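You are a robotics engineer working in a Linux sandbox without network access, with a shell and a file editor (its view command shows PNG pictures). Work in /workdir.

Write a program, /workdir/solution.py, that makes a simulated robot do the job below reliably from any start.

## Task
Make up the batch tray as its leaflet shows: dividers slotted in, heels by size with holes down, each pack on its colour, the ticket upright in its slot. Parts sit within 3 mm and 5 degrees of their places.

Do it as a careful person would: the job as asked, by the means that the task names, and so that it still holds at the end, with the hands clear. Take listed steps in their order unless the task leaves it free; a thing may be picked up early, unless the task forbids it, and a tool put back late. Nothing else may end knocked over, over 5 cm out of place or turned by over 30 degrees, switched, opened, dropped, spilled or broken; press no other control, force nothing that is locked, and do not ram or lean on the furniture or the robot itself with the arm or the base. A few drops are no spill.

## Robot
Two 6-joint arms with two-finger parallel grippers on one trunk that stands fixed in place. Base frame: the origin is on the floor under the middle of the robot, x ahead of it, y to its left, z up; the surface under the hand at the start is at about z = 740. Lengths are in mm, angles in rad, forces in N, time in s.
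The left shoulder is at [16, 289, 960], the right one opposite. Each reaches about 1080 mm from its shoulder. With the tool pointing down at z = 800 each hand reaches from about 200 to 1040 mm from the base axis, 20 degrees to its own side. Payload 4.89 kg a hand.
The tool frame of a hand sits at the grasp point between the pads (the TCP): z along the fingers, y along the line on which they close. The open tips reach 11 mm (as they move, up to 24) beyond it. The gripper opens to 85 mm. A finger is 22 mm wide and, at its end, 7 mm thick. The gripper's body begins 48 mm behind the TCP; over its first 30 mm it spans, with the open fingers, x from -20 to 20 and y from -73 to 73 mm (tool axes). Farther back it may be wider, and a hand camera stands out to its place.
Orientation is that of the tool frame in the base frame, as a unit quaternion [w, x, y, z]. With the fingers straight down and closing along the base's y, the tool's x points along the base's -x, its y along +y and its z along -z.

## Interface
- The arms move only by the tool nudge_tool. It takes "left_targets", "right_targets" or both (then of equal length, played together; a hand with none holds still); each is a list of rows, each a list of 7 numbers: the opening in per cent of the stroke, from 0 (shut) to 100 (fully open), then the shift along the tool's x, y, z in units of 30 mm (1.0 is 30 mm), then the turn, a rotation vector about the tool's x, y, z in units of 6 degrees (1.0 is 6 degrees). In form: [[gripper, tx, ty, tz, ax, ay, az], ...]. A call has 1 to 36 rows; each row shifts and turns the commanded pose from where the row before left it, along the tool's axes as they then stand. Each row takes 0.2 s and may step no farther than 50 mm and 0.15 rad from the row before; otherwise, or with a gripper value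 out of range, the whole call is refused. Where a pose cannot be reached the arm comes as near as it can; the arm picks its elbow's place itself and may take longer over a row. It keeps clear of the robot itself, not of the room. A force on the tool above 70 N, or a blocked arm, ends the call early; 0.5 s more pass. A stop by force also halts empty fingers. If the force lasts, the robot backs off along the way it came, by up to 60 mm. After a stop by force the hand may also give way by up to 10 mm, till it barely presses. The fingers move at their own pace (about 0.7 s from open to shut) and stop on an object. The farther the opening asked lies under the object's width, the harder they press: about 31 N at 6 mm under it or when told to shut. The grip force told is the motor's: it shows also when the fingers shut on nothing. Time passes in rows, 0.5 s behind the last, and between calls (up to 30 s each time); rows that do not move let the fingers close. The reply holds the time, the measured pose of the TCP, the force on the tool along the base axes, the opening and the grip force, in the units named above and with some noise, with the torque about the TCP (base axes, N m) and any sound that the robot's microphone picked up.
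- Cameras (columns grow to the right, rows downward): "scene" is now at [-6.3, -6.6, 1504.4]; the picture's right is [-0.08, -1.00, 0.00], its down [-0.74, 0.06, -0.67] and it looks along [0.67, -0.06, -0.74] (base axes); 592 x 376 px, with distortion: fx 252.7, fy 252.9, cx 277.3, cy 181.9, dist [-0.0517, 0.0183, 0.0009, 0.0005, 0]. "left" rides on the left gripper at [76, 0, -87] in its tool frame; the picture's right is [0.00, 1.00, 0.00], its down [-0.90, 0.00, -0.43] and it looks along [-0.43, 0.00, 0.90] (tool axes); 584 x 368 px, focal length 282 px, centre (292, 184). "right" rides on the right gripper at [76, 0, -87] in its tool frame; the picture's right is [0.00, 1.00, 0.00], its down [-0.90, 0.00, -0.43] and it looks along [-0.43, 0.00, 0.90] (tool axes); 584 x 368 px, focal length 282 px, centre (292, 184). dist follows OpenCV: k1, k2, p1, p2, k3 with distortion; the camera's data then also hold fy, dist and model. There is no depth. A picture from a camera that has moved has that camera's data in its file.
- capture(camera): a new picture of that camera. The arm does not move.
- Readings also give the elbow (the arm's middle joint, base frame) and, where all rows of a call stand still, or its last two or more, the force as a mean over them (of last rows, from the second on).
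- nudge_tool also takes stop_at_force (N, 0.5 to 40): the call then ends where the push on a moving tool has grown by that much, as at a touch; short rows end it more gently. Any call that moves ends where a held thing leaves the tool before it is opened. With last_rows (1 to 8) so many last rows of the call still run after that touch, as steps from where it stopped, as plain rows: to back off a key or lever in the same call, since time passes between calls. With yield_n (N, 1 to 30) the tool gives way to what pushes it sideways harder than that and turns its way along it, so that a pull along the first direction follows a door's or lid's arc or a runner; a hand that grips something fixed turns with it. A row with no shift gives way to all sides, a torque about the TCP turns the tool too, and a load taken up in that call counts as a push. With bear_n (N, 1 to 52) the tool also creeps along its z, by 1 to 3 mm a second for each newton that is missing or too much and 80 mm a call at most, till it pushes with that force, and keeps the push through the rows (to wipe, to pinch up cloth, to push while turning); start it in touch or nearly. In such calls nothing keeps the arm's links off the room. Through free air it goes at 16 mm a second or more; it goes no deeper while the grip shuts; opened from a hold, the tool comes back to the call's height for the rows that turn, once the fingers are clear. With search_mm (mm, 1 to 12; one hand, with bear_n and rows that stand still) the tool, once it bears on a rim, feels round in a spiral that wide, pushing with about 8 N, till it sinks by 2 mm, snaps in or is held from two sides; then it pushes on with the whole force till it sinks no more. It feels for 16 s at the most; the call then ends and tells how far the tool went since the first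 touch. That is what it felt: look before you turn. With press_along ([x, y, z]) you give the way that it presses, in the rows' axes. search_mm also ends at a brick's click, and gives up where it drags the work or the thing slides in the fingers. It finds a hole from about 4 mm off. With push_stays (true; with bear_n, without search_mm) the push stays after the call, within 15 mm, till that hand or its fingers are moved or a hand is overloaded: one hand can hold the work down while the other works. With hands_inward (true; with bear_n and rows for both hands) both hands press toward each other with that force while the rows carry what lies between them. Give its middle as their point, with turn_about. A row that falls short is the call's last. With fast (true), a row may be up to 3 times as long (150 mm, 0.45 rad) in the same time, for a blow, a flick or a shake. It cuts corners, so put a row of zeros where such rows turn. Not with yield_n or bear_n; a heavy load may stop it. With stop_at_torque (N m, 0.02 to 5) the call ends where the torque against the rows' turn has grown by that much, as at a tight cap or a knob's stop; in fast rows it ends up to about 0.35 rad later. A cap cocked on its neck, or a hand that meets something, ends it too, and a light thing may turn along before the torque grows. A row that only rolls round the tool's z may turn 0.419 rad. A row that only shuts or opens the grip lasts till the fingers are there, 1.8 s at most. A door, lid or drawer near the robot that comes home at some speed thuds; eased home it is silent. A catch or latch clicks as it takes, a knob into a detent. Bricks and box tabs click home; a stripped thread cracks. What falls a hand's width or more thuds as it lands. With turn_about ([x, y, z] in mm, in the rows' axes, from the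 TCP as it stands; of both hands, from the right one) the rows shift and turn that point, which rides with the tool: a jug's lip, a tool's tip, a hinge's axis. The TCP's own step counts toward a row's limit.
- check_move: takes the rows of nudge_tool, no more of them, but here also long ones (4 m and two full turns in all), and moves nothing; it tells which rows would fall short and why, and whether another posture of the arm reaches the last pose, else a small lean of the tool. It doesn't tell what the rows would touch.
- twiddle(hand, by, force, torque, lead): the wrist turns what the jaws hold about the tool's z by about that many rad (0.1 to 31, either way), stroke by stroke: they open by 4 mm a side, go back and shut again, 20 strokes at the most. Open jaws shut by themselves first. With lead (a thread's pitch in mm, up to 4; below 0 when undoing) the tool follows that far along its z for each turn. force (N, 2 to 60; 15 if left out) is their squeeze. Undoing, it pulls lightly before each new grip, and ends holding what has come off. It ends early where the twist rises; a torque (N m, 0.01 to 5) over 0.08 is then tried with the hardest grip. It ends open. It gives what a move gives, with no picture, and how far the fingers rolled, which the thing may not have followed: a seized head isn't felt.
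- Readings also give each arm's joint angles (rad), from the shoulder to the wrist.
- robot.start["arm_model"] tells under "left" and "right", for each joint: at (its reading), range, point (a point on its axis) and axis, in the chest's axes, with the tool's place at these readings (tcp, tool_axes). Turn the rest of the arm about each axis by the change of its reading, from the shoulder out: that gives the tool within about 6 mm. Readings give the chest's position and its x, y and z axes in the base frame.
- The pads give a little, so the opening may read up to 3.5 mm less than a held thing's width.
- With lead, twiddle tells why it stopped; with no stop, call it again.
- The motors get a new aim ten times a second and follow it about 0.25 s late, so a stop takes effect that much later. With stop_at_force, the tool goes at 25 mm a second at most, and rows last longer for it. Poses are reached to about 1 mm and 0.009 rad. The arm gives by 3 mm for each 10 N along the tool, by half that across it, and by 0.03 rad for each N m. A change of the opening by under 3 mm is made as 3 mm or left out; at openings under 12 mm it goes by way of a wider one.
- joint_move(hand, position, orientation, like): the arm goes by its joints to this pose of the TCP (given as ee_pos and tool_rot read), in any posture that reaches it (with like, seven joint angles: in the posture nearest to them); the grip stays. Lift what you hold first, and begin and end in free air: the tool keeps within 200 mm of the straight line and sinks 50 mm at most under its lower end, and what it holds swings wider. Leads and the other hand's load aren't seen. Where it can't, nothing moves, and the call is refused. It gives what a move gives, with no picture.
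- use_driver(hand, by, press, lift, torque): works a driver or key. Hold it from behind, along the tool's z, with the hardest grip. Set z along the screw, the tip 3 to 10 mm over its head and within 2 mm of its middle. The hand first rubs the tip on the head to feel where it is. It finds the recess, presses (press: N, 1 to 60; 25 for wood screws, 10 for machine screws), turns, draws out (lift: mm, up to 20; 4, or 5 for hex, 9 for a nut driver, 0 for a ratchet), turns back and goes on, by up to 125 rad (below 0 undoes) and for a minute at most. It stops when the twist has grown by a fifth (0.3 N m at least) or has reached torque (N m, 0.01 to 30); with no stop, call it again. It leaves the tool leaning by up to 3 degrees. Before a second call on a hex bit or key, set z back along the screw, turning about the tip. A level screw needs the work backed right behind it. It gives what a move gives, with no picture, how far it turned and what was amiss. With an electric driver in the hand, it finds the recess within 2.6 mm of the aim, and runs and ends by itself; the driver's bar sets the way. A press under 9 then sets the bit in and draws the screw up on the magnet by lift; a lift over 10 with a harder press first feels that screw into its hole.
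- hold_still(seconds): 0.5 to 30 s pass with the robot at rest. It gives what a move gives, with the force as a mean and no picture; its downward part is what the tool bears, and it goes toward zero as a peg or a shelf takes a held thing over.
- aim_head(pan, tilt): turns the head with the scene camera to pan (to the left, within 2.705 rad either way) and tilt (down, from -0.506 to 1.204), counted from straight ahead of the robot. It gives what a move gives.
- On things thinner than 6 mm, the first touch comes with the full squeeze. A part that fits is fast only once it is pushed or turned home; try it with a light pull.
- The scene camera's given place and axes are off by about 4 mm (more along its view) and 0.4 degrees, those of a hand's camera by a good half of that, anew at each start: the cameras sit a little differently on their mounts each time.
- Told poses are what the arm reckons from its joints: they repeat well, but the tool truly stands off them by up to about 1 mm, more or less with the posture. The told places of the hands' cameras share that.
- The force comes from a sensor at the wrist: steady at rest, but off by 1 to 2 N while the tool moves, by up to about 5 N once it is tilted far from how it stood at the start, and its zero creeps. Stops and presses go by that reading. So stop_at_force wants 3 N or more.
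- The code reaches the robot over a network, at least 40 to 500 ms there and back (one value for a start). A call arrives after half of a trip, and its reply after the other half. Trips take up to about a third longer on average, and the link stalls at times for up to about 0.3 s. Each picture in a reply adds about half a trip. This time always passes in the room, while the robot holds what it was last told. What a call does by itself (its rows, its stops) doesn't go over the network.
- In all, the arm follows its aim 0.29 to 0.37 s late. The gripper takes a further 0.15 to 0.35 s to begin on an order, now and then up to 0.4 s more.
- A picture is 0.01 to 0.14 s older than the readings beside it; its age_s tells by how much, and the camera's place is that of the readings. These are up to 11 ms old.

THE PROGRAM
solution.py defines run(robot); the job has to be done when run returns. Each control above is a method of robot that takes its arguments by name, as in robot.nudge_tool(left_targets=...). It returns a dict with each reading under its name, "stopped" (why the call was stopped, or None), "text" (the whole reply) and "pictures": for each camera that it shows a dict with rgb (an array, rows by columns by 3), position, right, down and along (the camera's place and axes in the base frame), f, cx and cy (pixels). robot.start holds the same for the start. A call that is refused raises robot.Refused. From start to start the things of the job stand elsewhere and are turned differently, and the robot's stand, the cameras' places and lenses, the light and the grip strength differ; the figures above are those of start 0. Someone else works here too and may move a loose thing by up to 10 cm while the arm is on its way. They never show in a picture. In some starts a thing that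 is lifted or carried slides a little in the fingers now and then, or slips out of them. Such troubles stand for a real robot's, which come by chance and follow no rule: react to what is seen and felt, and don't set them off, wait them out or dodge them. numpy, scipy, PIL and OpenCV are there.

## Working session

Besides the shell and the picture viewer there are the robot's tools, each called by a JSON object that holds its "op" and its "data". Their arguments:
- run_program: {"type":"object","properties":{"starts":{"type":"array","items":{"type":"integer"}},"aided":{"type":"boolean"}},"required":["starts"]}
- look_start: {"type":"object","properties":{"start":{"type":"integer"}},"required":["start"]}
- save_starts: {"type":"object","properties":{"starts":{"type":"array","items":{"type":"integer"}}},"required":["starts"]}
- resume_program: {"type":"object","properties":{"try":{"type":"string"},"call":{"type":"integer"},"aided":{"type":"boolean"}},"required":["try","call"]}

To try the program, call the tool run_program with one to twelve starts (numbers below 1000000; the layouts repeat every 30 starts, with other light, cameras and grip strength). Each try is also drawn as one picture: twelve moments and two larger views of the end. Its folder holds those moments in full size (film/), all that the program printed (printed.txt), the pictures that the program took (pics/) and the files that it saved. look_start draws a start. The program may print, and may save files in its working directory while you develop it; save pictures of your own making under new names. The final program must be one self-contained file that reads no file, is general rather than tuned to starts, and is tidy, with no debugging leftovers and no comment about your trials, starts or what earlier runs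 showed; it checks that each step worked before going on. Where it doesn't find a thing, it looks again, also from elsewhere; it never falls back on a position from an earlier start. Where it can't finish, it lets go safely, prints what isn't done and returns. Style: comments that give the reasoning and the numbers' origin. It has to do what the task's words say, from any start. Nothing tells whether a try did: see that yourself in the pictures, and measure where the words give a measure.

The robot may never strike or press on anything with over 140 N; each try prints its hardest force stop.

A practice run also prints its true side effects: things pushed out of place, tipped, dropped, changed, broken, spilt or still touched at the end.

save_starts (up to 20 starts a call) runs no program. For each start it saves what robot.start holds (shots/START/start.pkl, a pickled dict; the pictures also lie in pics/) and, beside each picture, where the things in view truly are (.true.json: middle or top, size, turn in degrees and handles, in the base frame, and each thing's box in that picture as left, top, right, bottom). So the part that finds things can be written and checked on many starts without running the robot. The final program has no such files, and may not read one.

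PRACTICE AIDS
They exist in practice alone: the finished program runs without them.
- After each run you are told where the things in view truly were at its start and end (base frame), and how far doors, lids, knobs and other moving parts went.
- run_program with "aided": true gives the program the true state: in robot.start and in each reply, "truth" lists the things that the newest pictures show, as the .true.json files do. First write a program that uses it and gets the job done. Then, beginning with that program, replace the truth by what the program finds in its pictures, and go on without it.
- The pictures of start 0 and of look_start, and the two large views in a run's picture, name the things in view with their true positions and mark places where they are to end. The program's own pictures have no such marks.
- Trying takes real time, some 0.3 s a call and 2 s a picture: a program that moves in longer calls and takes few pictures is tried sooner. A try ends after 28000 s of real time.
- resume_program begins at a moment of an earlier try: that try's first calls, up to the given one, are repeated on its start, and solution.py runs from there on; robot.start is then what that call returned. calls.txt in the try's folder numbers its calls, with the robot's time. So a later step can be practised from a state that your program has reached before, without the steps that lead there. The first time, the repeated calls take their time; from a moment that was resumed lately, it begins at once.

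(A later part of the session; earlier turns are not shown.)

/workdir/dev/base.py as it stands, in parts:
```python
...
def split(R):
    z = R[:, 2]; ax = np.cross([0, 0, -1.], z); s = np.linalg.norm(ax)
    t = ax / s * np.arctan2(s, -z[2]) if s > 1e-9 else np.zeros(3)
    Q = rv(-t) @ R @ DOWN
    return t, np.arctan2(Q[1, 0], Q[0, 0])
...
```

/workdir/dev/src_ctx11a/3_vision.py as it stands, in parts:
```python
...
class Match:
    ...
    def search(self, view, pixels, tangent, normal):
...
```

View /tmp/a.png

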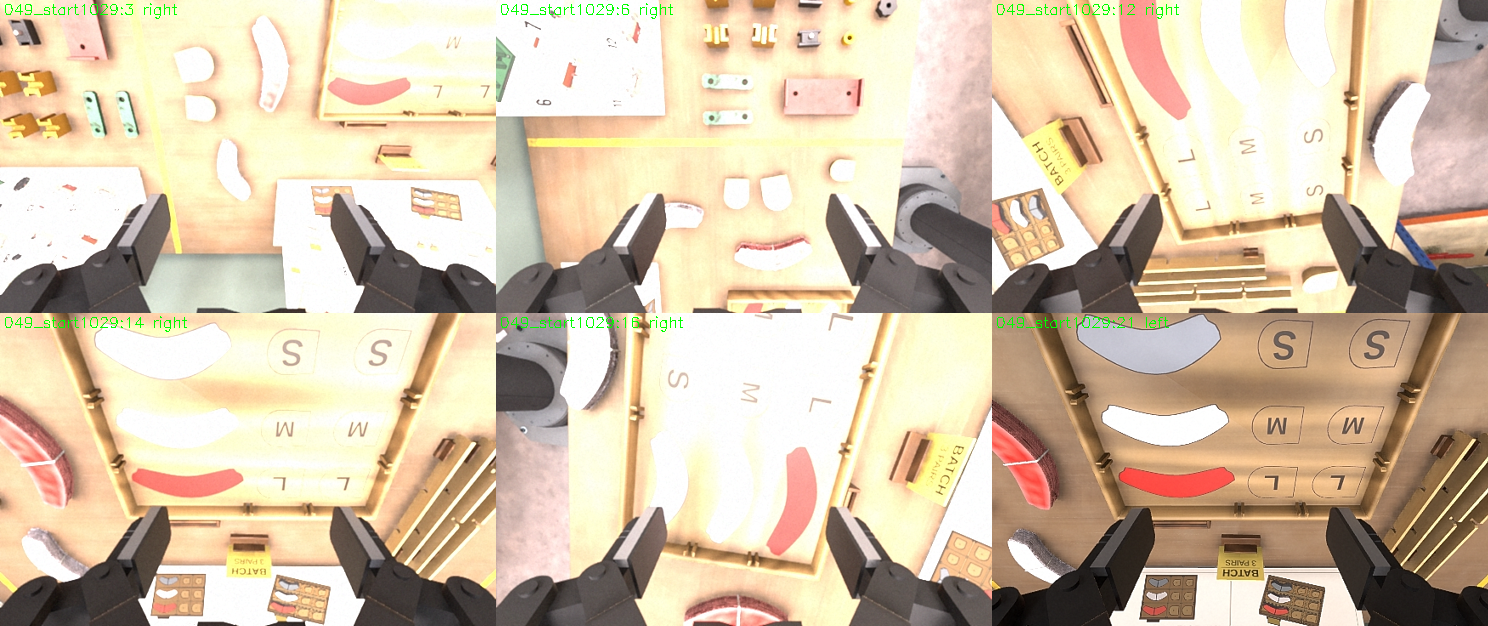

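```bash
cd /workdir && cat > dev/expo.py <<'E'
import glob,cv2,numpy as np,re
R={}
for f in glob.glob('runs/*/pics/000_[lr]*.png')+glob.glob('shots/*/pics/000_[lr]*.png'):
    st=int(re.search(r'(\d+)/pics',f)[1]); im=cv2.imread(f)[40:230,150:430]
    R[st,f.split('_')[-1][0]]=(np.median(im[...,1]),np.mean(im[...,1]>248))
L=sorted(R.items(),key=lambda kv:kv[1][0]); print(len(L),np.percentile([v[0] for _,v in L],[1,10,50,90,99]))
print('dark',[(f'{k[0]}{k[1]}',int(v[0])) for k,v in L[:8]]); print('bright',[(f'{k[0]}{k[1]}',int(v[0]),round(float(v[1]),2)) for k,v in L[-16:]])
E
python3 dev/expo.py; sed -n '/^def edge_field/,/^def yellow/p' src/3_vision.py | head -75; sed -n '/if plan := self.slide(goal)/,+8p' src/6_plan.py | head -12
```

```text
186 [ 75.55  94.   119.   142.5  215.1 ]
dark [('142l', 55), ('1005l', 73), ('19r', 76), ('1014l', 77), ('156l', 78), ('141l', 79), ('1018r', 82), ('21r', 84)]
bright [('9r', 144, 0.02), ('153r', 145, 0.01), ('200r', 146, 0.03), ('14r', 147, 0.0), ('13r', 150, 0.01), ('200l', 151, 0.03), ('9l', 153, 0.02), ('14l', 153, 0.01), ('6r', 155, 0.02), ('1010l', 160, 0.02), ('201r', 161, 0.02), ('1000l', 164, 0.03), ('147r', 167, 0.04), ('203r', 210, 0.15), ('1029r', 244, 0.49), ('11l', 248, 0.49)]
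def edge_field(views, grid):
    """Direction of the edges on a level, as a doubled angle so that bright and dark sides count alike."""
    field, count = np.zeros(grid.shape[:2] + (2,), np.float32), np.zeros(grid.shape[:2], np.float32)
    for view in views:
        image, free = view.plan(grid)
        free = ndimage.binary_erosion(free)
        gx, gy = cv2.Sobel(image, -1, 1, 0) / 4, cv2.Sobel(image, -1, 0, 1) / 4
        energy = (gx * gx + gy * gy).sum(2) + 3 * (2.5 * view.grain) ** 2
        field += np.stack([(gx * gx - gy * gy).sum(2), 2 * (gx * gy).sum(2)], -1) * (free / energy)[..., None]
        count += free
    return cv2.GaussianBlur(field / np.maximum(count, 1)[..., None], (0, 0), 0.7)


class Sweep:
    """Tries models at every place within half of centre, on the pictures' edges redrawn layer by layer."""

    LAYER, DIRECTIONS = 3.0, 12

    def __init__(self, views, centre, half, radius, cell=2.0):
        self.views, self.cell, self.border = views, cell, int(radius / cell) + 2
        self.grid = level_grid(centre, np.add(half, self.border * cell), cell, BENCH)
        self.centre, self.half, self.layers = centre, half, {}

    def covers(self, point):
        return bool(np.all(np.abs(point[:2] - self.centre[:2]) < self.half))

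    def layer(self, index):
        """For each direction, how well an edge that way fits at each place of a layer."""
        if index not in self.layers:
            field = edge_field(self.views, self.grid + (0, 0, index * self.LAYER))
            angles = np.linspace(0, 2 * np.pi, self.DIRECTIONS, endpoint=False)
            self.layers[index] = [-field @ np.float32([np.cos(angle), np.sin(angle)]) for angle in angles]
        return self.layers[index]

    def likeliest(self, model, stance, yaws, count, most_points=70):
        """The best poses for a model at the height and tilt of stance."""
        # On a layer, a steep edge runs another way in each picture.
        some = np.flatnonzero((np.abs(model.tangents @ stance[2, :3]) < 0.45) & model.facing(stance, raised(stance, 400)[:3, 3]))
        some = some[::len(some) // most_points + 1]
        height, width = np.subtract(self.grid.shape[:2], 2 * self.border)
        best, best_yaw = np.full((height, width), -np.inf, np.float32), np.zeros((height, width))
        for yaw in yaws:
            pose = flat(0, 0, -BENCH, yaw) @ stance
            spots = np.round(apply(pose, model.points[some]) / (self.cell, self.cell, self.LAYER)).astype(int)
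            tx, ty, _ = pose[:3, :3] @ model.tangents[some].T
            # Where there must be no edge, one counts against the place: half a turn of the doubled angle.
            turns = np.arctan2(ty, tx) / np.pi + (model.kinds[some] == ABSENT) / 2
            directions = np.round(turns * self.DIRECTIONS).astype(int) % self.DIRECTIONS
            score = np.zeros_like(best)
            for (x, y, z), direction in zip((spots + (self.border, self.border, 0)).tolist(), directions):
                score += self.layer(z)[direction][y:y + height, x:x + width]
            best_yaw[score > best] = yaw
            np.maximum(score, best, out=best)
        rows, columns = np.nonzero(best == ndimage.maximum_filter(best, int(14 / self.cell) | 1))
        order = np.argsort(-best[rows, columns])[:count]
        return [flat(*self.grid[row + self.border, column + self.border, :2], 0, best_yaw[row, column]) @ stance
                for row, column in zip(rows[order], columns[order])]


def yellowness(view):
                if plan := self.slide(goal):
                    return plan
            elif not is_level(pose):        # at least it comes to lie level
                fallback = fallback or self.slide(goal)
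        return fallback


class CardPlanner(Planner):
    """Finds the fallen ticket a way to the bench's front edge, and a grasp there."""
```

{"op": "save_starts", "data": {"starts": [2000,2001,2002,2003,2004,2005,2006,2007,2008,2009,2010,2011,2012,2013,2014,2015,2016,2017,2018,2019]}}

```text
shots/2000: start.pkl, pics/000_scene.true.json, pics/000_right.true.json, pics/000_left.true.json
shots/2001: start.pkl, pics/000_scene.true.json, pics/000_right.true.json, pics/000_left.true.json
shots/2002: start.pkl, pics/000_scene.true.json, pics/000_right.true.json, pics/000_left.true.json
shots/2003: start.pkl, pics/000_scene.true.json, pics/000_right.true.json, pics/000_left.true.json
shots/2004: start.pkl, pics/000_scene.true.json, pics/000_right.true.json, pics/000_left.true.json
shots/2005: start.pkl, pics/000_scene.true.json, pics/000_right.true.json, pics/000_left.true.json
shots/2006: start.pkl, pics/000_scene.true.json, pics/000_right.true.json, pics/000_left.true.json
shots/2007: start.pkl, pics/000_scene.true.json, pics/000_right.true.json, pics/000_left.true.json
shots/2008: start.pkl, pics/000_scene.true.json, pics/000_right.true.json, pics/000_left.true.json
shots/2009: start.pkl, pics/000_scene.true.json, pics/000_right.true.json, pics/000_left.true.json
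shots/2010: start.pkl, pics/000_scene.true.json, pics/000_right.true.json, pics/000_left.true.json
shots/2011: start.pkl, pics/000_scene.true.json, pics/000_right.true.json, pics/000_left.true.json
shots/2012: start.pkl, pics/000_scene.true.json, pics/000_right.true.json, pics/000_left.true.json
shots/2013: start.pkl, pics/000_scene.true.json, pics/000_right.true.json, pics/000_left.true.json
shots/2014: start.pkl, pics/000_scene.true.json, pics/000_right.true.json, pics/000_left.true.json
shots/2015: start.pkl, pics/000_scene.true.json, pics/000_right.true.json, pics/000_left.true.json
shots/2016: start.pkl, pics/000_scene.true.json, pics/000_right.true.json, pics/000_left.true.json
shots/2017: start.pkl, pics/000_scene.true.json, pics/000_right.true.json, pics/000_left.true.json
shots/2018: start.pkl, pics/000_scene.true.json, pics/000_right.true.json, pics/000_left.true.json
shots/2019: start.pkl, pics/000_scene.true.json, pics/000_right.true.json, pics/000_left.true.json
```

{"op": "save_starts", "data": {"starts": [2020,2021,2022,2023,2024,2025,2026,2027,2028,2029,2030,2031,2032,2033,2034,2035,2036,2037,2038,2039]}}

```text
shots/2020: start.pkl, pics/000_scene.true.json, pics/000_right.true.json, pics/000_left.true.json
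shots/2021: start.pkl, pics/000_scene.true.json, pics/000_right.true.json, pics/000_left.true.json
shots/2022: start.pkl, pics/000_scene.true.json, pics/000_right.true.json, pics/000_left.true.json
shots/2023: start.pkl, pics/000_scene.true.json, pics/000_right.true.json, pics/000_left.true.json
shots/2024: start.pkl, pics/000_scene.true.json, pics/000_right.true.json, pics/000_left.true.json
shots/2025: start.pkl, pics/000_scene.true.json, pics/000_right.true.json, pics/000_left.true.json
shots/2026: start.pkl, pics/000_scene.true.json, pics/000_right.true.json, pics/000_left.true.json
shots/2027: start.pkl, pics/000_scene.true.json, pics/000_right.true.json, pics/000_left.true.json
shots/2028: start.pkl, pics/000_scene.true.json, pics/000_right.true.json, pics/000_left.true.json
shots/2029: start.pkl, pics/000_scene.true.json, pics/000_right.true.json, pics/000_left.true.json
shots/2030: start.pkl, pics/000_scene.true.json, pics/000_right.true.json, pics/000_left.true.json
shots/2031: start.pkl, pics/000_scene.true.json, pics/000_right.true.json, pics/000_left.true.json
shots/2032: start.pkl, pics/000_scene.true.json, pics/000_right.true.json, pics/000_left.true.json
shots/2033: start.pkl, pics/000_scene.true.json, pics/000_right.true.json, pics/000_left.true.json
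shots/2034: start.pkl, pics/000_scene.true.json, pics/000_right.true.json, pics/000_left.true.json
shots/2035: start.pkl, pics/000_scene.true.json, pics/000_right.true.json, pics/000_left.true.json
shots/2036: start.pkl, pics/000_scene.true.json, pics/000_right.true.json, pics/000_left.true.json
shots/2037: start.pkl, pics/000_scene.true.json, pics/000_right.true.json, pics/000_left.true.json
shots/2038: start.pkl, pics/000_scene.true.json, pics/000_right.true.json, pics/000_left.true.json
shots/2039: start.pkl, pics/000_scene.true.json, pics/000_right.true.json, pics/000_left.true.json
```

{"op": "save_starts", "data": {"starts": [2040,2041,2042,2043,2044,2045,2046,2047,2048,2049,2050,2051,2052,2053,2054,2055,2056,2057,2058,2059]}}

```text
shots/2040: start.pkl, pics/000_scene.true.json, pics/000_right.true.json, pics/000_left.true.json
shots/2041: start.pkl, pics/000_scene.true.json, pics/000_right.true.json, pics/000_left.true.json
shots/2042: start.pkl, pics/000_scene.true.json, pics/000_right.true.json, pics/000_left.true.json
shots/2043: start.pkl, pics/000_scene.true.json, pics/000_right.true.json, pics/000_left.true.json
shots/2044: start.pkl, pics/000_scene.true.json, pics/000_right.true.json, pics/000_left.true.json
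shots/2045: start.pkl, pics/000_scene.true.json, pics/000_right.true.json, pics/000_left.true.json
shots/2046: start.pkl, pics/000_scene.true.json, pics/000_right.true.json, pics/000_left.true.json
shots/2047: start.pkl, pics/000_scene.true.json, pics/000_right.true.json, pics/000_left.true.json
shots/2048: start.pkl, pics/000_scene.true.json, pics/000_right.true.json, pics/000_left.true.json
shots/2049: start.pkl, pics/000_scene.true.json, pics/000_right.true.json, pics/000_left.true.json
shots/2050: start.pkl, pics/000_scene.true.json, pics/000_right.true.json, pics/000_left.true.json
shots/2051: start.pkl, pics/000_scene.true.json, pics/000_right.true.json, pics/000_left.true.json
shots/2052: start.pkl, pics/000_scene.true.json, pics/000_right.true.json, pics/000_left.true.json
shots/2053: start.pkl, pics/000_scene.true.json, pics/000_right.true.json, pics/000_left.true.json
shots/2054: start.pkl, pics/000_scene.true.json, pics/000_right.true.json, pics/000_left.true.json
shots/2055: start.pkl, pics/000_scene.true.json, pics/000_right.true.json, pics/000_left.true.json
shots/2056: start.pkl, pics/000_scene.true.json, pics/000_right.true.json, pics/000_left.true.json
shots/2057: start.pkl, pics/000_scene.true.json, pics/000_right.true.json, pics/000_left.true.json
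shots/2058: start.pkl, pics/000_scene.true.json, pics/000_right.true.json, pics/000_left.true.json
shots/2059: start.pkl, pics/000_scene.true.json, pics/000_right.true.json, pics/000_left.true.json
```

{"op": "save_starts", "data": {"starts": [2060,2061,2062,2063,2064,2065,2066,2067,2068,2069,2070,2071,2072,2073,2074,2075,2076,2077,2078,2079]}}

```text
shots/2060: start.pkl, pics/000_scene.true.json, pics/000_right.true.json, pics/000_left.true.json
shots/2061: start.pkl, pics/000_scene.true.json, pics/000_right.true.json, pics/000_left.true.json
shots/2062: start.pkl, pics/000_scene.true.json, pics/000_right.true.json, pics/000_left.true.json
shots/2063: start.pkl, pics/000_scene.true.json, pics/000_right.true.json, pics/000_left.true.json
shots/2064: start.pkl, pics/000_scene.true.json, pics/000_right.true.json, pics/000_left.true.json
shots/2065: start.pkl, pics/000_scene.true.json, pics/000_right.true.json, pics/000_left.true.json
shots/2066: start.pkl, pics/000_scene.true.json, pics/000_right.true.json, pics/000_left.true.json
shots/2067: start.pkl, pics/000_scene.true.json, pics/000_right.true.json, pics/000_left.true.json
shots/2068: start.pkl, pics/000_scene.true.json, pics/000_right.true.json, pics/000_left.true.json
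shots/2069: start.pkl, pics/000_scene.true.json, pics/000_right.true.json, pics/000_left.true.json
shots/2070: start.pkl, pics/000_scene.true.json, pics/000_right.true.json, pics/000_left.true.json
shots/2071: start.pkl, pics/000_scene.true.json, pics/000_right.true.json, pics/000_left.true.json
shots/2072: start.pkl, pics/000_scene.true.json, pics/000_right.true.json, pics/000_left.true.json
shots/2073: start.pkl, pics/000_scene.true.json, pics/000_right.true.json, pics/000_left.true.json
shots/2074: start.pkl, pics/000_scene.true.json, pics/000_right.true.json, pics/000_left.true.json
shots/2075: start.pkl, pics/000_scene.true.json, pics/000_right.true.json, pics/000_left.true.json
shots/2076: start.pkl, pics/000_scene.true.json, pics/000_right.true.json, pics/000_left.true.json
shots/2077: start.pkl, pics/000_scene.true.json, pics/000_right.true.json, pics/000_left.true.json
shots/2078: start.pkl, pics/000_scene.true.json, pics/000_right.true.json, pics/000_left.true.json
shots/2079: start.pkl, pics/000_scene.true.json, pics/000_right.true.json, pics/000_left.true.json
```

{"op": "save_starts", "data": {"starts": [2080,2081,2082,2083,2084,2085,2086,2087,2088,2089,2090,2091,2092,2093,2094,2095,2096,2097,2098,2099]}}

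```text
shots/2080: start.pkl, pics/000_scene.true.json, pics/000_right.true.json, pics/000_left.true.json
shots/2081: start.pkl, pics/000_scene.true.json, pics/000_right.true.json, pics/000_left.true.json
shots/2082: start.pkl, pics/000_scene.true.json, pics/000_right.true.json, pics/000_left.true.json
shots/2083: start.pkl, pics/000_scene.true.json, pics/000_right.true.json, pics/000_left.true.json
shots/2084: start.pkl, pics/000_scene.true.json, pics/000_right.true.json, pics/000_left.true.json
shots/2085: start.pkl, pics/000_scene.true.json, pics/000_right.true.json, pics/000_left.true.json
shots/2086: start.pkl, pics/000_scene.true.json, pics/000_right.true.json, pics/000_left.true.json
shots/2087: start.pkl, pics/000_scene.true.json, pics/000_right.true.json, pics/000_left.true.json
shots/2088: start.pkl, pics/000_scene.true.json, pics/000_right.true.json, pics/000_left.true.json
shots/2089: start.pkl, pics/000_scene.true.json, pics/000_right.true.json, pics/000_left.true.json
shots/2090: start.pkl, pics/000_scene.true.json, pics/000_right.true.json, pics/000_left.true.json
shots/2091: start.pkl, pics/000_scene.true.json, pics/000_right.true.json, pics/000_left.true.json
shots/2092: start.pkl, pics/000_scene.true.json, pics/000_right.true.json, pics/000_left.true.json
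shots/2093: start.pkl, pics/000_scene.true.json, pics/000_right.true.json, pics/000_left.true.json
shots/2094: start.pkl, pics/000_scene.true.json, pics/000_right.true.json, pics/000_left.true.json
shots/2095: start.pkl, pics/000_scene.true.json, pics/000_right.true.json, pics/000_left.true.json
shots/2096: start.pkl, pics/000_scene.true.json, pics/000_right.true.json, pics/000_left.true.json
shots/2097: start.pkl, pics/000_scene.true.json, pics/000_right.true.json, pics/000_left.true.json
shots/2098: start.pkl, pics/000_scene.true.json, pics/000_right.true.json, pics/000_left.true.json
shots/2099: start.pkl, pics/000_scene.true.json, pics/000_right.true.json, pics/000_left.true.json
```

```bash
cd /workdir && python3 dev/expo.py; ls -d runs/*start11 runs/*start203 2>/dev/null
```

```text
386 [ 73.85  95.   120.   146.   167.6 ]
dark [('142l', 55), ('2092l', 67), ('2094l', 72), ('1005l', 73), ('2064l', 74), ('2091l', 76), ('19r', 76), ('1014l', 77)]
bright [('2051l', 156, 0.05), ('2022r', 156, 0.01), ('2034r', 158, 0.05), ('1010l', 160, 0.02), ('2062r', 160, 0.01), ('201r', 161, 0.02), ('2054l', 161, 0.01), ('2013l', 161, 0.03), ('2062l', 162, 0.05), ('2025r', 162, 0.09), ('1000l', 164, 0.03), ('147r', 167, 0.04), ('2051r', 171, 0.08), ('203r', 210, 0.15), ('1029r', 244, 0.49), ('11l', 248, 0.49)]
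runs/005_start11
runs/007_start11
runs/033_start203
```

```bash
cd /workdir && wc -l src/*.py && cat build.sh && cat src/1_head.py src/2_*.py
```

```text
    81 src/1_head.py
   313 src/2_shapes.py
   334 src/3_vision.py
   181 src/4_arms.py
   270 src/5_scene.py
   486 src/6_plan.py
   659 src/7_job.py
  2324 total
#!/bin/bash
# dev build by default; "final" strips the development lines
cd /workdir
if [ "$1" = final ]; then cat src/[1-9]*.py | grep -v '#DEV$' > solution.py; else cat src/[1-9]*.py dev/log.py > solution.py; fi
python3 -m py_compile solution.py && wc -l solution.py
"""Make up the batch tray: dividers, heels, packs and ticket, in the leaflet's order.

Every thing is found by fitting a model of its edges to pictures of the hand cameras. Since loose
things can be moved meanwhile, a part is looked at right before it is taken, and the tray right
before the part goes in. The part is then measured where it lies, and corrected if it is off. One
that is gone from its place or from the fingers is looked for and taken again, however it lies.

Lengths are in mm, angles in rad, forces in N; a pose is a 4 x 4 matrix in the base frame.
"""
import collections
import contextlib
import copy
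import functools
import itertools

import cv2
import numpy as np
from scipy import ndimage, stats
from scipy.spatial import ConvexHull
from scipy.spatial.transform import Rotation

DEG = np.pi / 180
HANDS = ("left", "right")
SIDE = {"left": 1, "right": -1}
OTHER = {"left": "right", "right": "left"}


# ------------------------------------------------------------------------------------ poses

def frame(position=(0, 0, 0), turn=(0, 0, 0)):
    pose = np.eye(4)
    pose[:3, :3] = cv2.Rodrigues(np.array(turn, float))[0]
    pose[:3, 3] = position
    return pose


def flat(x, y, z, yaw=0.0):
    return frame((x, y, z), (0, 0, yaw))


def pitched(angle):
    return frame(turn=(0, angle, 0))


def raised(pose, height):
    return frame((0, 0, height)) @ pose


def inverse(pose):
    return np.linalg.inv(pose)


def apply(pose, points):
    return np.asarray(points, float) @ pose[:3, :3].T + pose[:3, 3]


def offset(a, b):
    """Shift and rotation vector that lead from pose a to pose b, in a's axes."""
    step = inverse(a) @ b
    return np.r_[step[:3, 3], Rotation.from_matrix(step[:3, :3]).as_rotvec()]


def distance(a, b):
    return np.linalg.norm(a[:2, 3] - b[:2, 3])


def yaw_of(pose):
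    return np.arctan2(pose[1, 0], pose[0, 0])


def is_level(pose):
    return pose[2, 2] > np.cos(0.5 * DEG)


def wrap(angle):
    return (angle + np.pi) % (2 * np.pi) - np.pi


def corners(xs, ys, zs):
    return np.array(list(itertools.product(xs, ys, zs)), float)


# ----------------------------------------------------------------------------------- shapes
# All sizes were measured on close pictures of the parts. The tray's frame lies on the bench under
# the middle of its inside: x along its length toward the packs, y toward the ticket's slot.
# A part's frame lies in the middle of its underside and is parallel to the tray's once it is in.

BENCH = 740.0                   # height of the bench top
FLOOR, RIM = 6.0, 28.0          # the tray's floor and the top of its walls, over the bench
INSIDE = (160.0, 117.0)         # half length and half width between the walls
WALL = 8.0
ROWS = {"large": 78.0, "medium": 0.0, "small": -78.0, "red": 78.0, "white": 0.0, "grey": -78.0}
HEEL_COLUMNS = (-119.0, -37.0)
PACK_COLUMN = 82.0
LONG_SLOTS, SHORT_SLOTS = (39.0, -39.0), (-78.0, 4.0)   # the long dividers are notched at SHORT_SLOTS
TICKET_SLOT = (82.0, 132.0)
RIB = (6.2, 6.5)                # how far the ribs beside a divider's slot reach from the wall and from the slot's middle

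DIVIDER_LENGTH = {"long": 318.8, "short": 232.8}
DIVIDER_THICKNESS, DIVIDER_HEIGHT = 4.0, 22.0
NOTCH = [(-4.3, 0), (-2.4, 3.5), (-2.4, 11), (2.4, 11), (2.4, 3.5), (4.3, 0)]      # along the edge, depth
TICKET_SIZE = (66.0, 2.0, 55.0)
TICKET_IN_STAND, TICKET_IN_SLOT = 8.0, 12.0     # heights of its lower edge over the bench
RACK = (("short", -45.0), ("short", -15.0), ("long", 15.0), ("long", 45.0))     # across the rack
HEEL_SIZE = {"large": (60.0, 51.0, 17.2), "medium": (53.0, 45.0, 14.9), "small": (46.0, 39.0, 12.3)}
HEEL_SLOPE = 0.158              # the top rises toward the round back; the third size is its middle
HEEL_WIDEST = 0.103             # so many lengths behind the middle
HEEL_TAPER = 0.92               # the size of the underside, which has the holes, against that of the top
PACK_HEIGHT = 21.5
# The top cover is 0.85 mm larger all round than the printed patch, and lies a little askew on its stack.
TOP_COVER = {"red": (1.0, 0.2, 0.35 * DEG), "white": (-0.3, -1.0, 0.55 * DEG), "grey": (1.1, 0.6, -1.5 * DEG)}

# Right halves of the coloured patches, from the hollow side to the bulging side.
PACK_HALF = {
    "red": [(0, -12.1), (8, -12.5), (19.4, -14.2), (51.3, -22.6), (57, -23.5), (59.2, -22.8),
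            (63, -19.1), (68.3, -15.5), (70.5, -12), (71.5, -7.5), (70.3, -3.9), (66.7, -0.9),
            (55, 6.7), (38.5, 15.4), (30.5, 18.6), (20.5, 21.7), (8, 23.7), (0, 24.2)],
    "white": [(0, -12.2), (6, -12.3), (15.4, -13.7), (27.8, -16.7), (49, -23), (53.3, -23.5),
              (54.8, -22.9), (58, -18.6), (64, -15.1), (66.3, -10.5), (67, -5), (62.9, -1.1), (55, 4.8),
              (45.3, 10.8), (36.3, 15.5), (28.1, 18.9), (19.1, 21.9), (9.4, 23.7), (0, 24.1)],
    "grey": [(0, -12.2), (5.3, -12.3), (15.9, -14.1), (44.8, -22.8), (48.7, -23.1), (52.7, -18.6),
             (58.9, -15.3), (61.3, -11), (62.1, -5.5), (58.6, -1.6), (50.8, 4.6), (42.9, 10),
             (30.6, 16.8), (17.5, 21.4), (9.6, 23.1), (0, 23.7)],
}

# The letters printed in the heels' cells, clockwise, so that the bright floor is on the left.
LETTER = {
    "large": [(8.8, -11.2), (-7.8, -11.2), (-7.8, 11.3), (-3.5, 11.3), (-3.5, -7.5), (8.8, -7.5)],
    "medium": [(-9.7, -9.1), (-9.7, 9.5), (-4.5, 9.5), (-0.1, -4), (4.3, 9.5), (9.4, 9.5), (9.4, -9.1),
               (6.2, -9.1), (6.2, 4.8), (1.2, -9.1), (-1.2, -9.1), (-6.5, 4.8), (-6.5, -9.1)],
    "small": [(-6.3, -10.2), (-9, -7.8), (-9.7, -5.4), (-6, -4.8), (-3.3, -7.6), (0.9, -8.1),
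              (3.9, -7.3), (5.2, -4.6), (2.9, -2.1), (-4.2, -0.3), (-7.5, 1.5), (-8.9, 4.7),
              (-8.2, 8.5), (-5.5, 10.7), (-1.9, 11.6), (3.7, 11.3), (6.4, 10.2), (8.3, 6.8),
              (4.9, 5.9), (2.6, 8.2), (-1.2, 8.7), (-3.8, 7.8), (-4.8, 5.4), (-2.9, 3.2), (4.4, 1.4),
              (7.7, -0.3), (9.4, -4.5), (8.6, -7.9), (6, -10.2), (2.9, -11.2), (-2.8, -11.2)],
}

# What an edge looks like: brighter on its left, an outline that may step either way, or a thin
# dark line. ABSENT marks where a BRIGHT_LEFT edge must not go on: in a notch or past an end.
BRIGHT_LEFT, OUTLINE, LINE, ABSENT = range(4)


def heel_outline(size):
    """Anticlockwise: a flat front, nearly straight flanks and half an ellipse for the back."""
    length, width, _ = HEEL_SIZE[size]
    arc = np.linspace(-np.pi / 2, np.pi / 2, 25)
    back = np.c_[length * (HEEL_WIDEST + (0.5 - HEEL_WIDEST) * np.cos(arc)), width / 2 * np.sin(arc)]
    return np.r_[[(-length / 2, -0.465 * width)], back, [(-length / 2, 0.465 * width)]]


def pack_outline(colour):
    half = np.array(PACK_HALF[colour], float)
    return np.r_[half, half[-2:0:-1] * (-1, 1)]


def grown(outline, margin):
    side = np.roll(outline, -1, 0) - outline
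    after = side[:, ::-1] * (1, -1) / np.linalg.norm(side, axis=1)[:, None]
    before = np.roll(after, 1, 0)
    return outline + margin * (before + after) / (1 + np.sum(before * after, 1))[:, None]


def rectangle(half_x, half_y):
    return np.array([(-half_x, -half_y), (half_x, -half_y), (half_x, half_y), (-half_x, half_y)])


def at_height(outline, z):
    outline = np.asarray(outline, float)
    return np.c_[outline, np.broadcast_to(z, len(outline))]


def along(path, spacing):
    """Points at about that spacing along a path, and its direction at each."""
    steps = np.diff(path, axis=0)
    lengths = np.linalg.norm(steps, axis=1)
    starts = np.r_[0, np.cumsum(lengths)]
    count = max(1, round(starts[-1] / spacing))
    stations = (np.arange(count) + 0.5) * starts[-1] / count
    piece = np.searchsorted(starts, stations) - 1
    tangents = steps[piece] / lengths[piece, None]
    return path[piece] + tangents * (stations - starts[piece])[:, None], tangents


class Model:
    """Points along a thing's edges, and boxes of its own that can hide them, in its frame."""

    def __init__(self, through=(0, 0, 0), solid=None):
        self.through = np.array(through, float)     # from a plate's face to its back
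        self.planes = None if solid is None else ConvexHull(solid).equations
        self.points, self.tangents = np.zeros((0, 3)), np.zeros((0, 3))
        self.kinds = np.zeros(0, int)
        self.boxes, self.relief = [], None

    def trace(self, path, kind, spacing=2.0, closed=True):
        path = np.array(path, float)
        points, tangents = along(np.r_[path, path[:1]] if closed else path, spacing)
        self.points, self.tangents = np.r_[self.points, points], np.r_[self.tangents, tangents]
        self.kinds = np.r_[self.kinds, np.full(len(points), kind)]
        return self

    def join(self, other, pose):
        self.points = np.r_[self.points, apply(pose, other.points)]
        self.tangents = np.r_[self.tangents, other.tangents @ pose[:3, :3].T]
        self.kinds = np.r_[self.kinds, other.kinds]
        return self

    def block(self, points, margin):
        """Hide what lies behind the box round these points. Edges on its top stay in view."""
        self.boxes.append((points.min(0) - (margin, margin, -0.05), points.max(0) + (margin, margin, -0.05)))
        return self

    def among(self, relief):
        """The same model, but hidden where the things in that relief stand in front of it."""
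        model = copy.copy(self)
        model.relief = relief
        return model

    def contour(self, pose, eye):
        """The points in the base frame.

        A plate's narrow side is as bright as its face once it is turned up by 15 degrees; its far edge then shows.
        """
        points, through = apply(pose, self.points), pose[:3, :3] @ self.through
        outward = np.cross(through, self.tangents @ pose[:3, :3].T)
        bright = (outward[:, 2] > np.sin(15 * DEG) * np.linalg.norm(through)) & (np.sum(outward * (eye - points), 1) > 0)
        return points + bright[:, None] * through

    def facing(self, pose, eye):
        """On a solid, an edge shows where a face beside it is turned to the eye by 6 degrees or more."""
        if self.planes is None:
            return np.ones(len(self.points), bool)
        ray = apply(inverse(pose), eye) - self.points
        nearer = self.points + ray / np.linalg.norm(ray, axis=1)[:, None]
        return (nearer @ self.planes[:, :3].T + self.planes[:, 3]).max(1) > np.sin(6 * DEG)

    def in_sight(self, pose, eye):
        clear = self.facing(pose, eye)
        if self.relief:
            points = apply(pose, self.points)
            rays = points + (eye - points) / (eye - points)[:, 2:] * np.arange(1.0, RIM, 2)[:, None, None]
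            clear &= self.relief.depths(rays).max(0) < 2
        ray = apply(inverse(pose), eye) - self.points + 1e-9
        for low, high in self.boxes:
            a, b = (low - self.points) / ray, (high - self.points) / ray
            enter, leave = np.minimum(a, b).max(1), np.maximum(a, b).min(1)
            # A box behind the point does not hide it, but the point is then no part of an outline.
            clear &= (enter > leave) | ((leave < 0) & (self.kinds != OUTLINE))
        return clear


class Kind:
    """A kind of part: its footprint, its height and the edges that show when it is the right way up."""

    def __init__(self, name, family, outline, height, model, rest=0.0):
        self.name, self.family, self.outline, self.height, self.upright = name, family, outline, height, model
        self.rest = rest        # height of its underside over the bench before it is taken
        self.faces = {}         # of a plate, the edges that show when its side +y or -y is up
        self.all_round = None   # of a heel, the edges on all its sides, for when it has turned over
        self.half_length = outline[:, 0].max()
        ring = along(np.r_[outline, outline[:1]], 6.0)[0]
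        self.body = np.concatenate([at_height(ring, z) for z in np.linspace(0, height, 4)])
        self.middle = frame((0, 0, height / 2))

    def model(self, pose):
        if self.all_round and pose[2, 2] < np.cos(58 * DEG):
            return self.all_round
        # From 25 degrees on, a plate's face shows more of itself than its thin top.
        return self.faces[np.sign(pose[2, 1])] if self.faces and abs(pose[2, 1]) > 0.42 else self.upright

    def straightened(self, pose):
        """Upright, with its top where it was."""
        return flat(*apply(pose, (0, 0, self.height))[:2], pose[2, 3], yaw_of(pose))

    def __str__(self):
        return f"{self.name} {self.family}".strip()


def face_models(thickness, strokes):
    """Both faces of a plate from (path, kind, spacing); paths are in x and z, anticlockwise as seen from -y."""
    faces = {side: Model(through=(0, -side * thickness, 0)) for side in (1, -1)}
    for (side, face), (path, kind, spacing) in itertools.product(faces.items(), strokes):
        face.trace([(x, side * thickness / 2, z) for x, z in path][::-side], kind, spacing, closed=False)
    return faces


def trace_bar(model, pose, start, end, kind, spacing=3.0):
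    """Both edges of a divider's bright top, from start to end along it."""
    for way in (1, -1):
        edge = [(x, -way * DIVIDER_THICKNESS / 2, DIVIDER_HEIGHT) for x in (start, end)[::way]]
        model.trace(apply(pose, edge), kind, spacing, closed=False)


def divider_kind(name):
    half, height = DIVIDER_LENGTH[name] / 2, DIVIDER_HEIGHT
    upper, lower = (SHORT_SLOTS, ()) if name == "long" else ((), LONG_SLOTS[::-1])
    mouths = [x + side * NOTCH[-1][0] for x in upper for side in (-1, 1)]
    stops = [-half] + mouths + [half]
    top = Model()
    for start, end in zip(stops[::2], stops[1::2]):
        trace_bar(top, frame(), start, end, BRIGHT_LEFT)
    for start, end in zip(mouths[::2], mouths[1::2]):
        trace_bar(top, frame(), start + 1.5, end - 1.5, ABSENT, 1.0)
    for way in (1, -1):
        top.trace([(way * half, way * y, height) for y in (-1.2, 1.2)], BRIGHT_LEFT, 0.4, closed=False)
        trace_bar(top, frame(), way * (half + 22) - 18, way * (half + 22) + 18, ABSENT)
    kind = Kind(name, "divider", rectangle(half, DIVIDER_THICKNESS / 2), height, top, rest=6.0)
    profile = ([(-half, 0)] + [(x + dx, depth) for x in lower for dx, depth in NOTCH] + [(half, 0), (half, height)]
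               + [(x - dx, height - depth) for x in upper[::-1] for dx, depth in NOTCH] + [(-half, height), (-half, 0)])
    # A wall or a strip of tape has two long edges too, so ends and notches get more points to the millimetre.
    strokes = [(edge, BRIGHT_LEFT, 4.0 if abs(edge[1][0] - edge[0][0]) > 10 else 1.8) for edge in zip(profile, profile[1:])]
    strokes += [([(x - 18 * way, z), (x + 18 * way, z)], ABSENT, 4.0)
                for x in (half + 22, -half - 22) for way, z in ((1, 0), (-1, height))]
    kind.faces = face_models(DIVIDER_THICKNESS, strokes)
    return kind


def heel_kind(size):
    outline = heel_outline(size)
    top = at_height(outline, HEEL_SIZE[size][2] + HEEL_SLOPE * outline[:, 0])
    kind = Kind(size, "heel", outline, top[:, 2].max(), Model().trace(top, BRIGHT_LEFT))
    kind.body[:, 2] *= (HEEL_SIZE[size][2] + HEEL_SLOPE * kind.body[:, 0]) / kind.height
    underside = at_height(HEEL_TAPER * outline, 0)
    hollow = at_height(outline * (0.57, 0.485) - (0.064 * HEEL_SIZE[size][0], 0), 0)
    kind.all_round = Model(solid=np.r_[top, underside]).trace(top, OUTLINE).trace(underside, OUTLINE).trace(hollow, OUTLINE, 4)
    for corner in (0, -1):
        kind.all_round.trace([top[corner], underside[corner]], OUTLINE, closed=False)
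    return kind


def pack_kind(colour):
    outline = grown(pack_outline(colour), 0.85)
    x, y, yaw = TOP_COVER[colour]
    top = apply(flat(x, y, 0, yaw), at_height(outline, PACK_HEIGHT))
    return Kind(colour, "pack", outline, PACK_HEIGHT, Model().trace(top, BRIGHT_LEFT))


def ticket_kind():
    length, thickness, height = TICKET_SIZE
    x, y = length / 2, thickness / 2
    standing, hidden = Model(), RIM - TICKET_IN_SLOT        # by its stand or its slot
    for side in (1, -1):
        standing.trace([(-x, side * y, hidden), (-x, side * y, height), (x, side * y, height), (x, side * y, hidden)],
                       OUTLINE, closed=False)
        # All that shows of its ends from straight above.
        standing.trace([(side * x, -0.5, height), (side * x, 0.5, height)], OUTLINE, 0.2, closed=False)
    standing.block(corners((-x, x), (-y, y), (0, height)), -0.05)
    kind = Kind("", "ticket", rectangle(x, y), height, standing, rest=TICKET_IN_STAND)
    kind.faces = face_models(thickness, [([(-x, 0), (x, 0), (x, height), (-x, height), (-x, 0)], OUTLINE, 2.0)])
    return kind


DIVIDERS = {name: divider_kind(name) for name in DIVIDER_LENGTH}
HEELS = [heel_kind(size) for size in HEEL_SIZE]
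PACKS = [pack_kind(colour) for colour in PACK_HALF]
TICKET = ticket_kind()
# The ticket when it has fallen on a face, with its top toward -y, and the ticket's own frame in that one.
CARD_OUTLINE = rectangle(TICKET_SIZE[0] / 2, TICKET_SIZE[2] / 2)
CARD = Kind("fallen", "ticket", CARD_OUTLINE, TICKET_SIZE[1], Model().trace(at_height(CARD_OUTLINE, TICKET_SIZE[1]), OUTLINE))
TICKET_ON_CARD = frame((0, TICKET_SIZE[2] / 2, TICKET_SIZE[1] / 2), (np.pi / 2, 0, 0))

# The places in the tray's frame, in the leaflet's order. A plate that is the same at both ends may stand either way round.
PLACES = {
    DIVIDERS["long"]: [flat(0, y, FLOOR) for y in LONG_SLOTS],
    DIVIDERS["short"]: [flat(x, 0, FLOOR, way * np.pi / 2) for x in SHORT_SLOTS for way in (1, -1)],
    **{kind: [flat(x, ROWS[kind.name], FLOOR) for x in HEEL_COLUMNS] for kind in HEELS},
    **{kind: [flat(PACK_COLUMN, ROWS[kind.name], FLOOR)] for kind in PACKS},
    TICKET: [flat(*TICKET_SLOT, TICKET_IN_SLOT, yaw) for yaw in (0, np.pi)],
}


def tray_model(contents=(), dividers=True):
    """The prints on the tray's floor and the tops of its ribs and dividers; contents are (kind, pose in the tray)."""
    model, z = Model(), FLOOR + 0.3
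    for size, x in itertools.product(HEEL_SIZE, HEEL_COLUMNS):
        model.trace(at_height(heel_outline(size) + (x, ROWS[size]), z), LINE, 4)
        model.trace(at_height(np.add(LETTER[size], (x, ROWS[size])), z), BRIGHT_LEFT, 3)
    for colour in PACK_HALF:
        model.trace(at_height(pack_outline(colour) + (PACK_COLUMN + 0.2, ROWS[colour]), z), OUTLINE, 4)
    x, y = INSIDE
    for way in (1, -1):
        model.block(corners((way * x, way * (x + WALL)), (-y, y), (FLOOR, RIM)), 1.5)
        model.block(corners((-x, x), (way * y, way * (y + WALL)), (FLOOR, RIM)), 1.5)
        slots = [flat(way * x, slot, RIM, np.pi * (way > 0)) for slot in LONG_SLOTS]       # each with x out of its wall
        slots += [flat(slot, way * y, RIM, -way * np.pi / 2) for slot in SHORT_SLOTS]
        for slot, side in itertools.product(slots, (1, -1)):
            # A rib's outer side and its front, which is 2 mm wide, short of their corners.
            for edge, spacing in (([(1.5, RIB[1]), (5.5, RIB[1])], 1.0), ([(RIB[0], 6.0), (RIB[0], 5.0)], 0.5)):
                model.trace(apply(slot, at_height(edge, 0) * (1, -side, 1))[::side], BRIGHT_LEFT, spacing, closed=False)
    for kind, pose in contents:
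        model.block(apply(pose, kind.body), 1.5)
        if dividers and kind.family == "divider" and is_level(pose):
            half = kind.half_length - 8        # short of the ribs
            trace_bar(model, pose, -half, half, BRIGHT_LEFT, 6.0)
    return model
```

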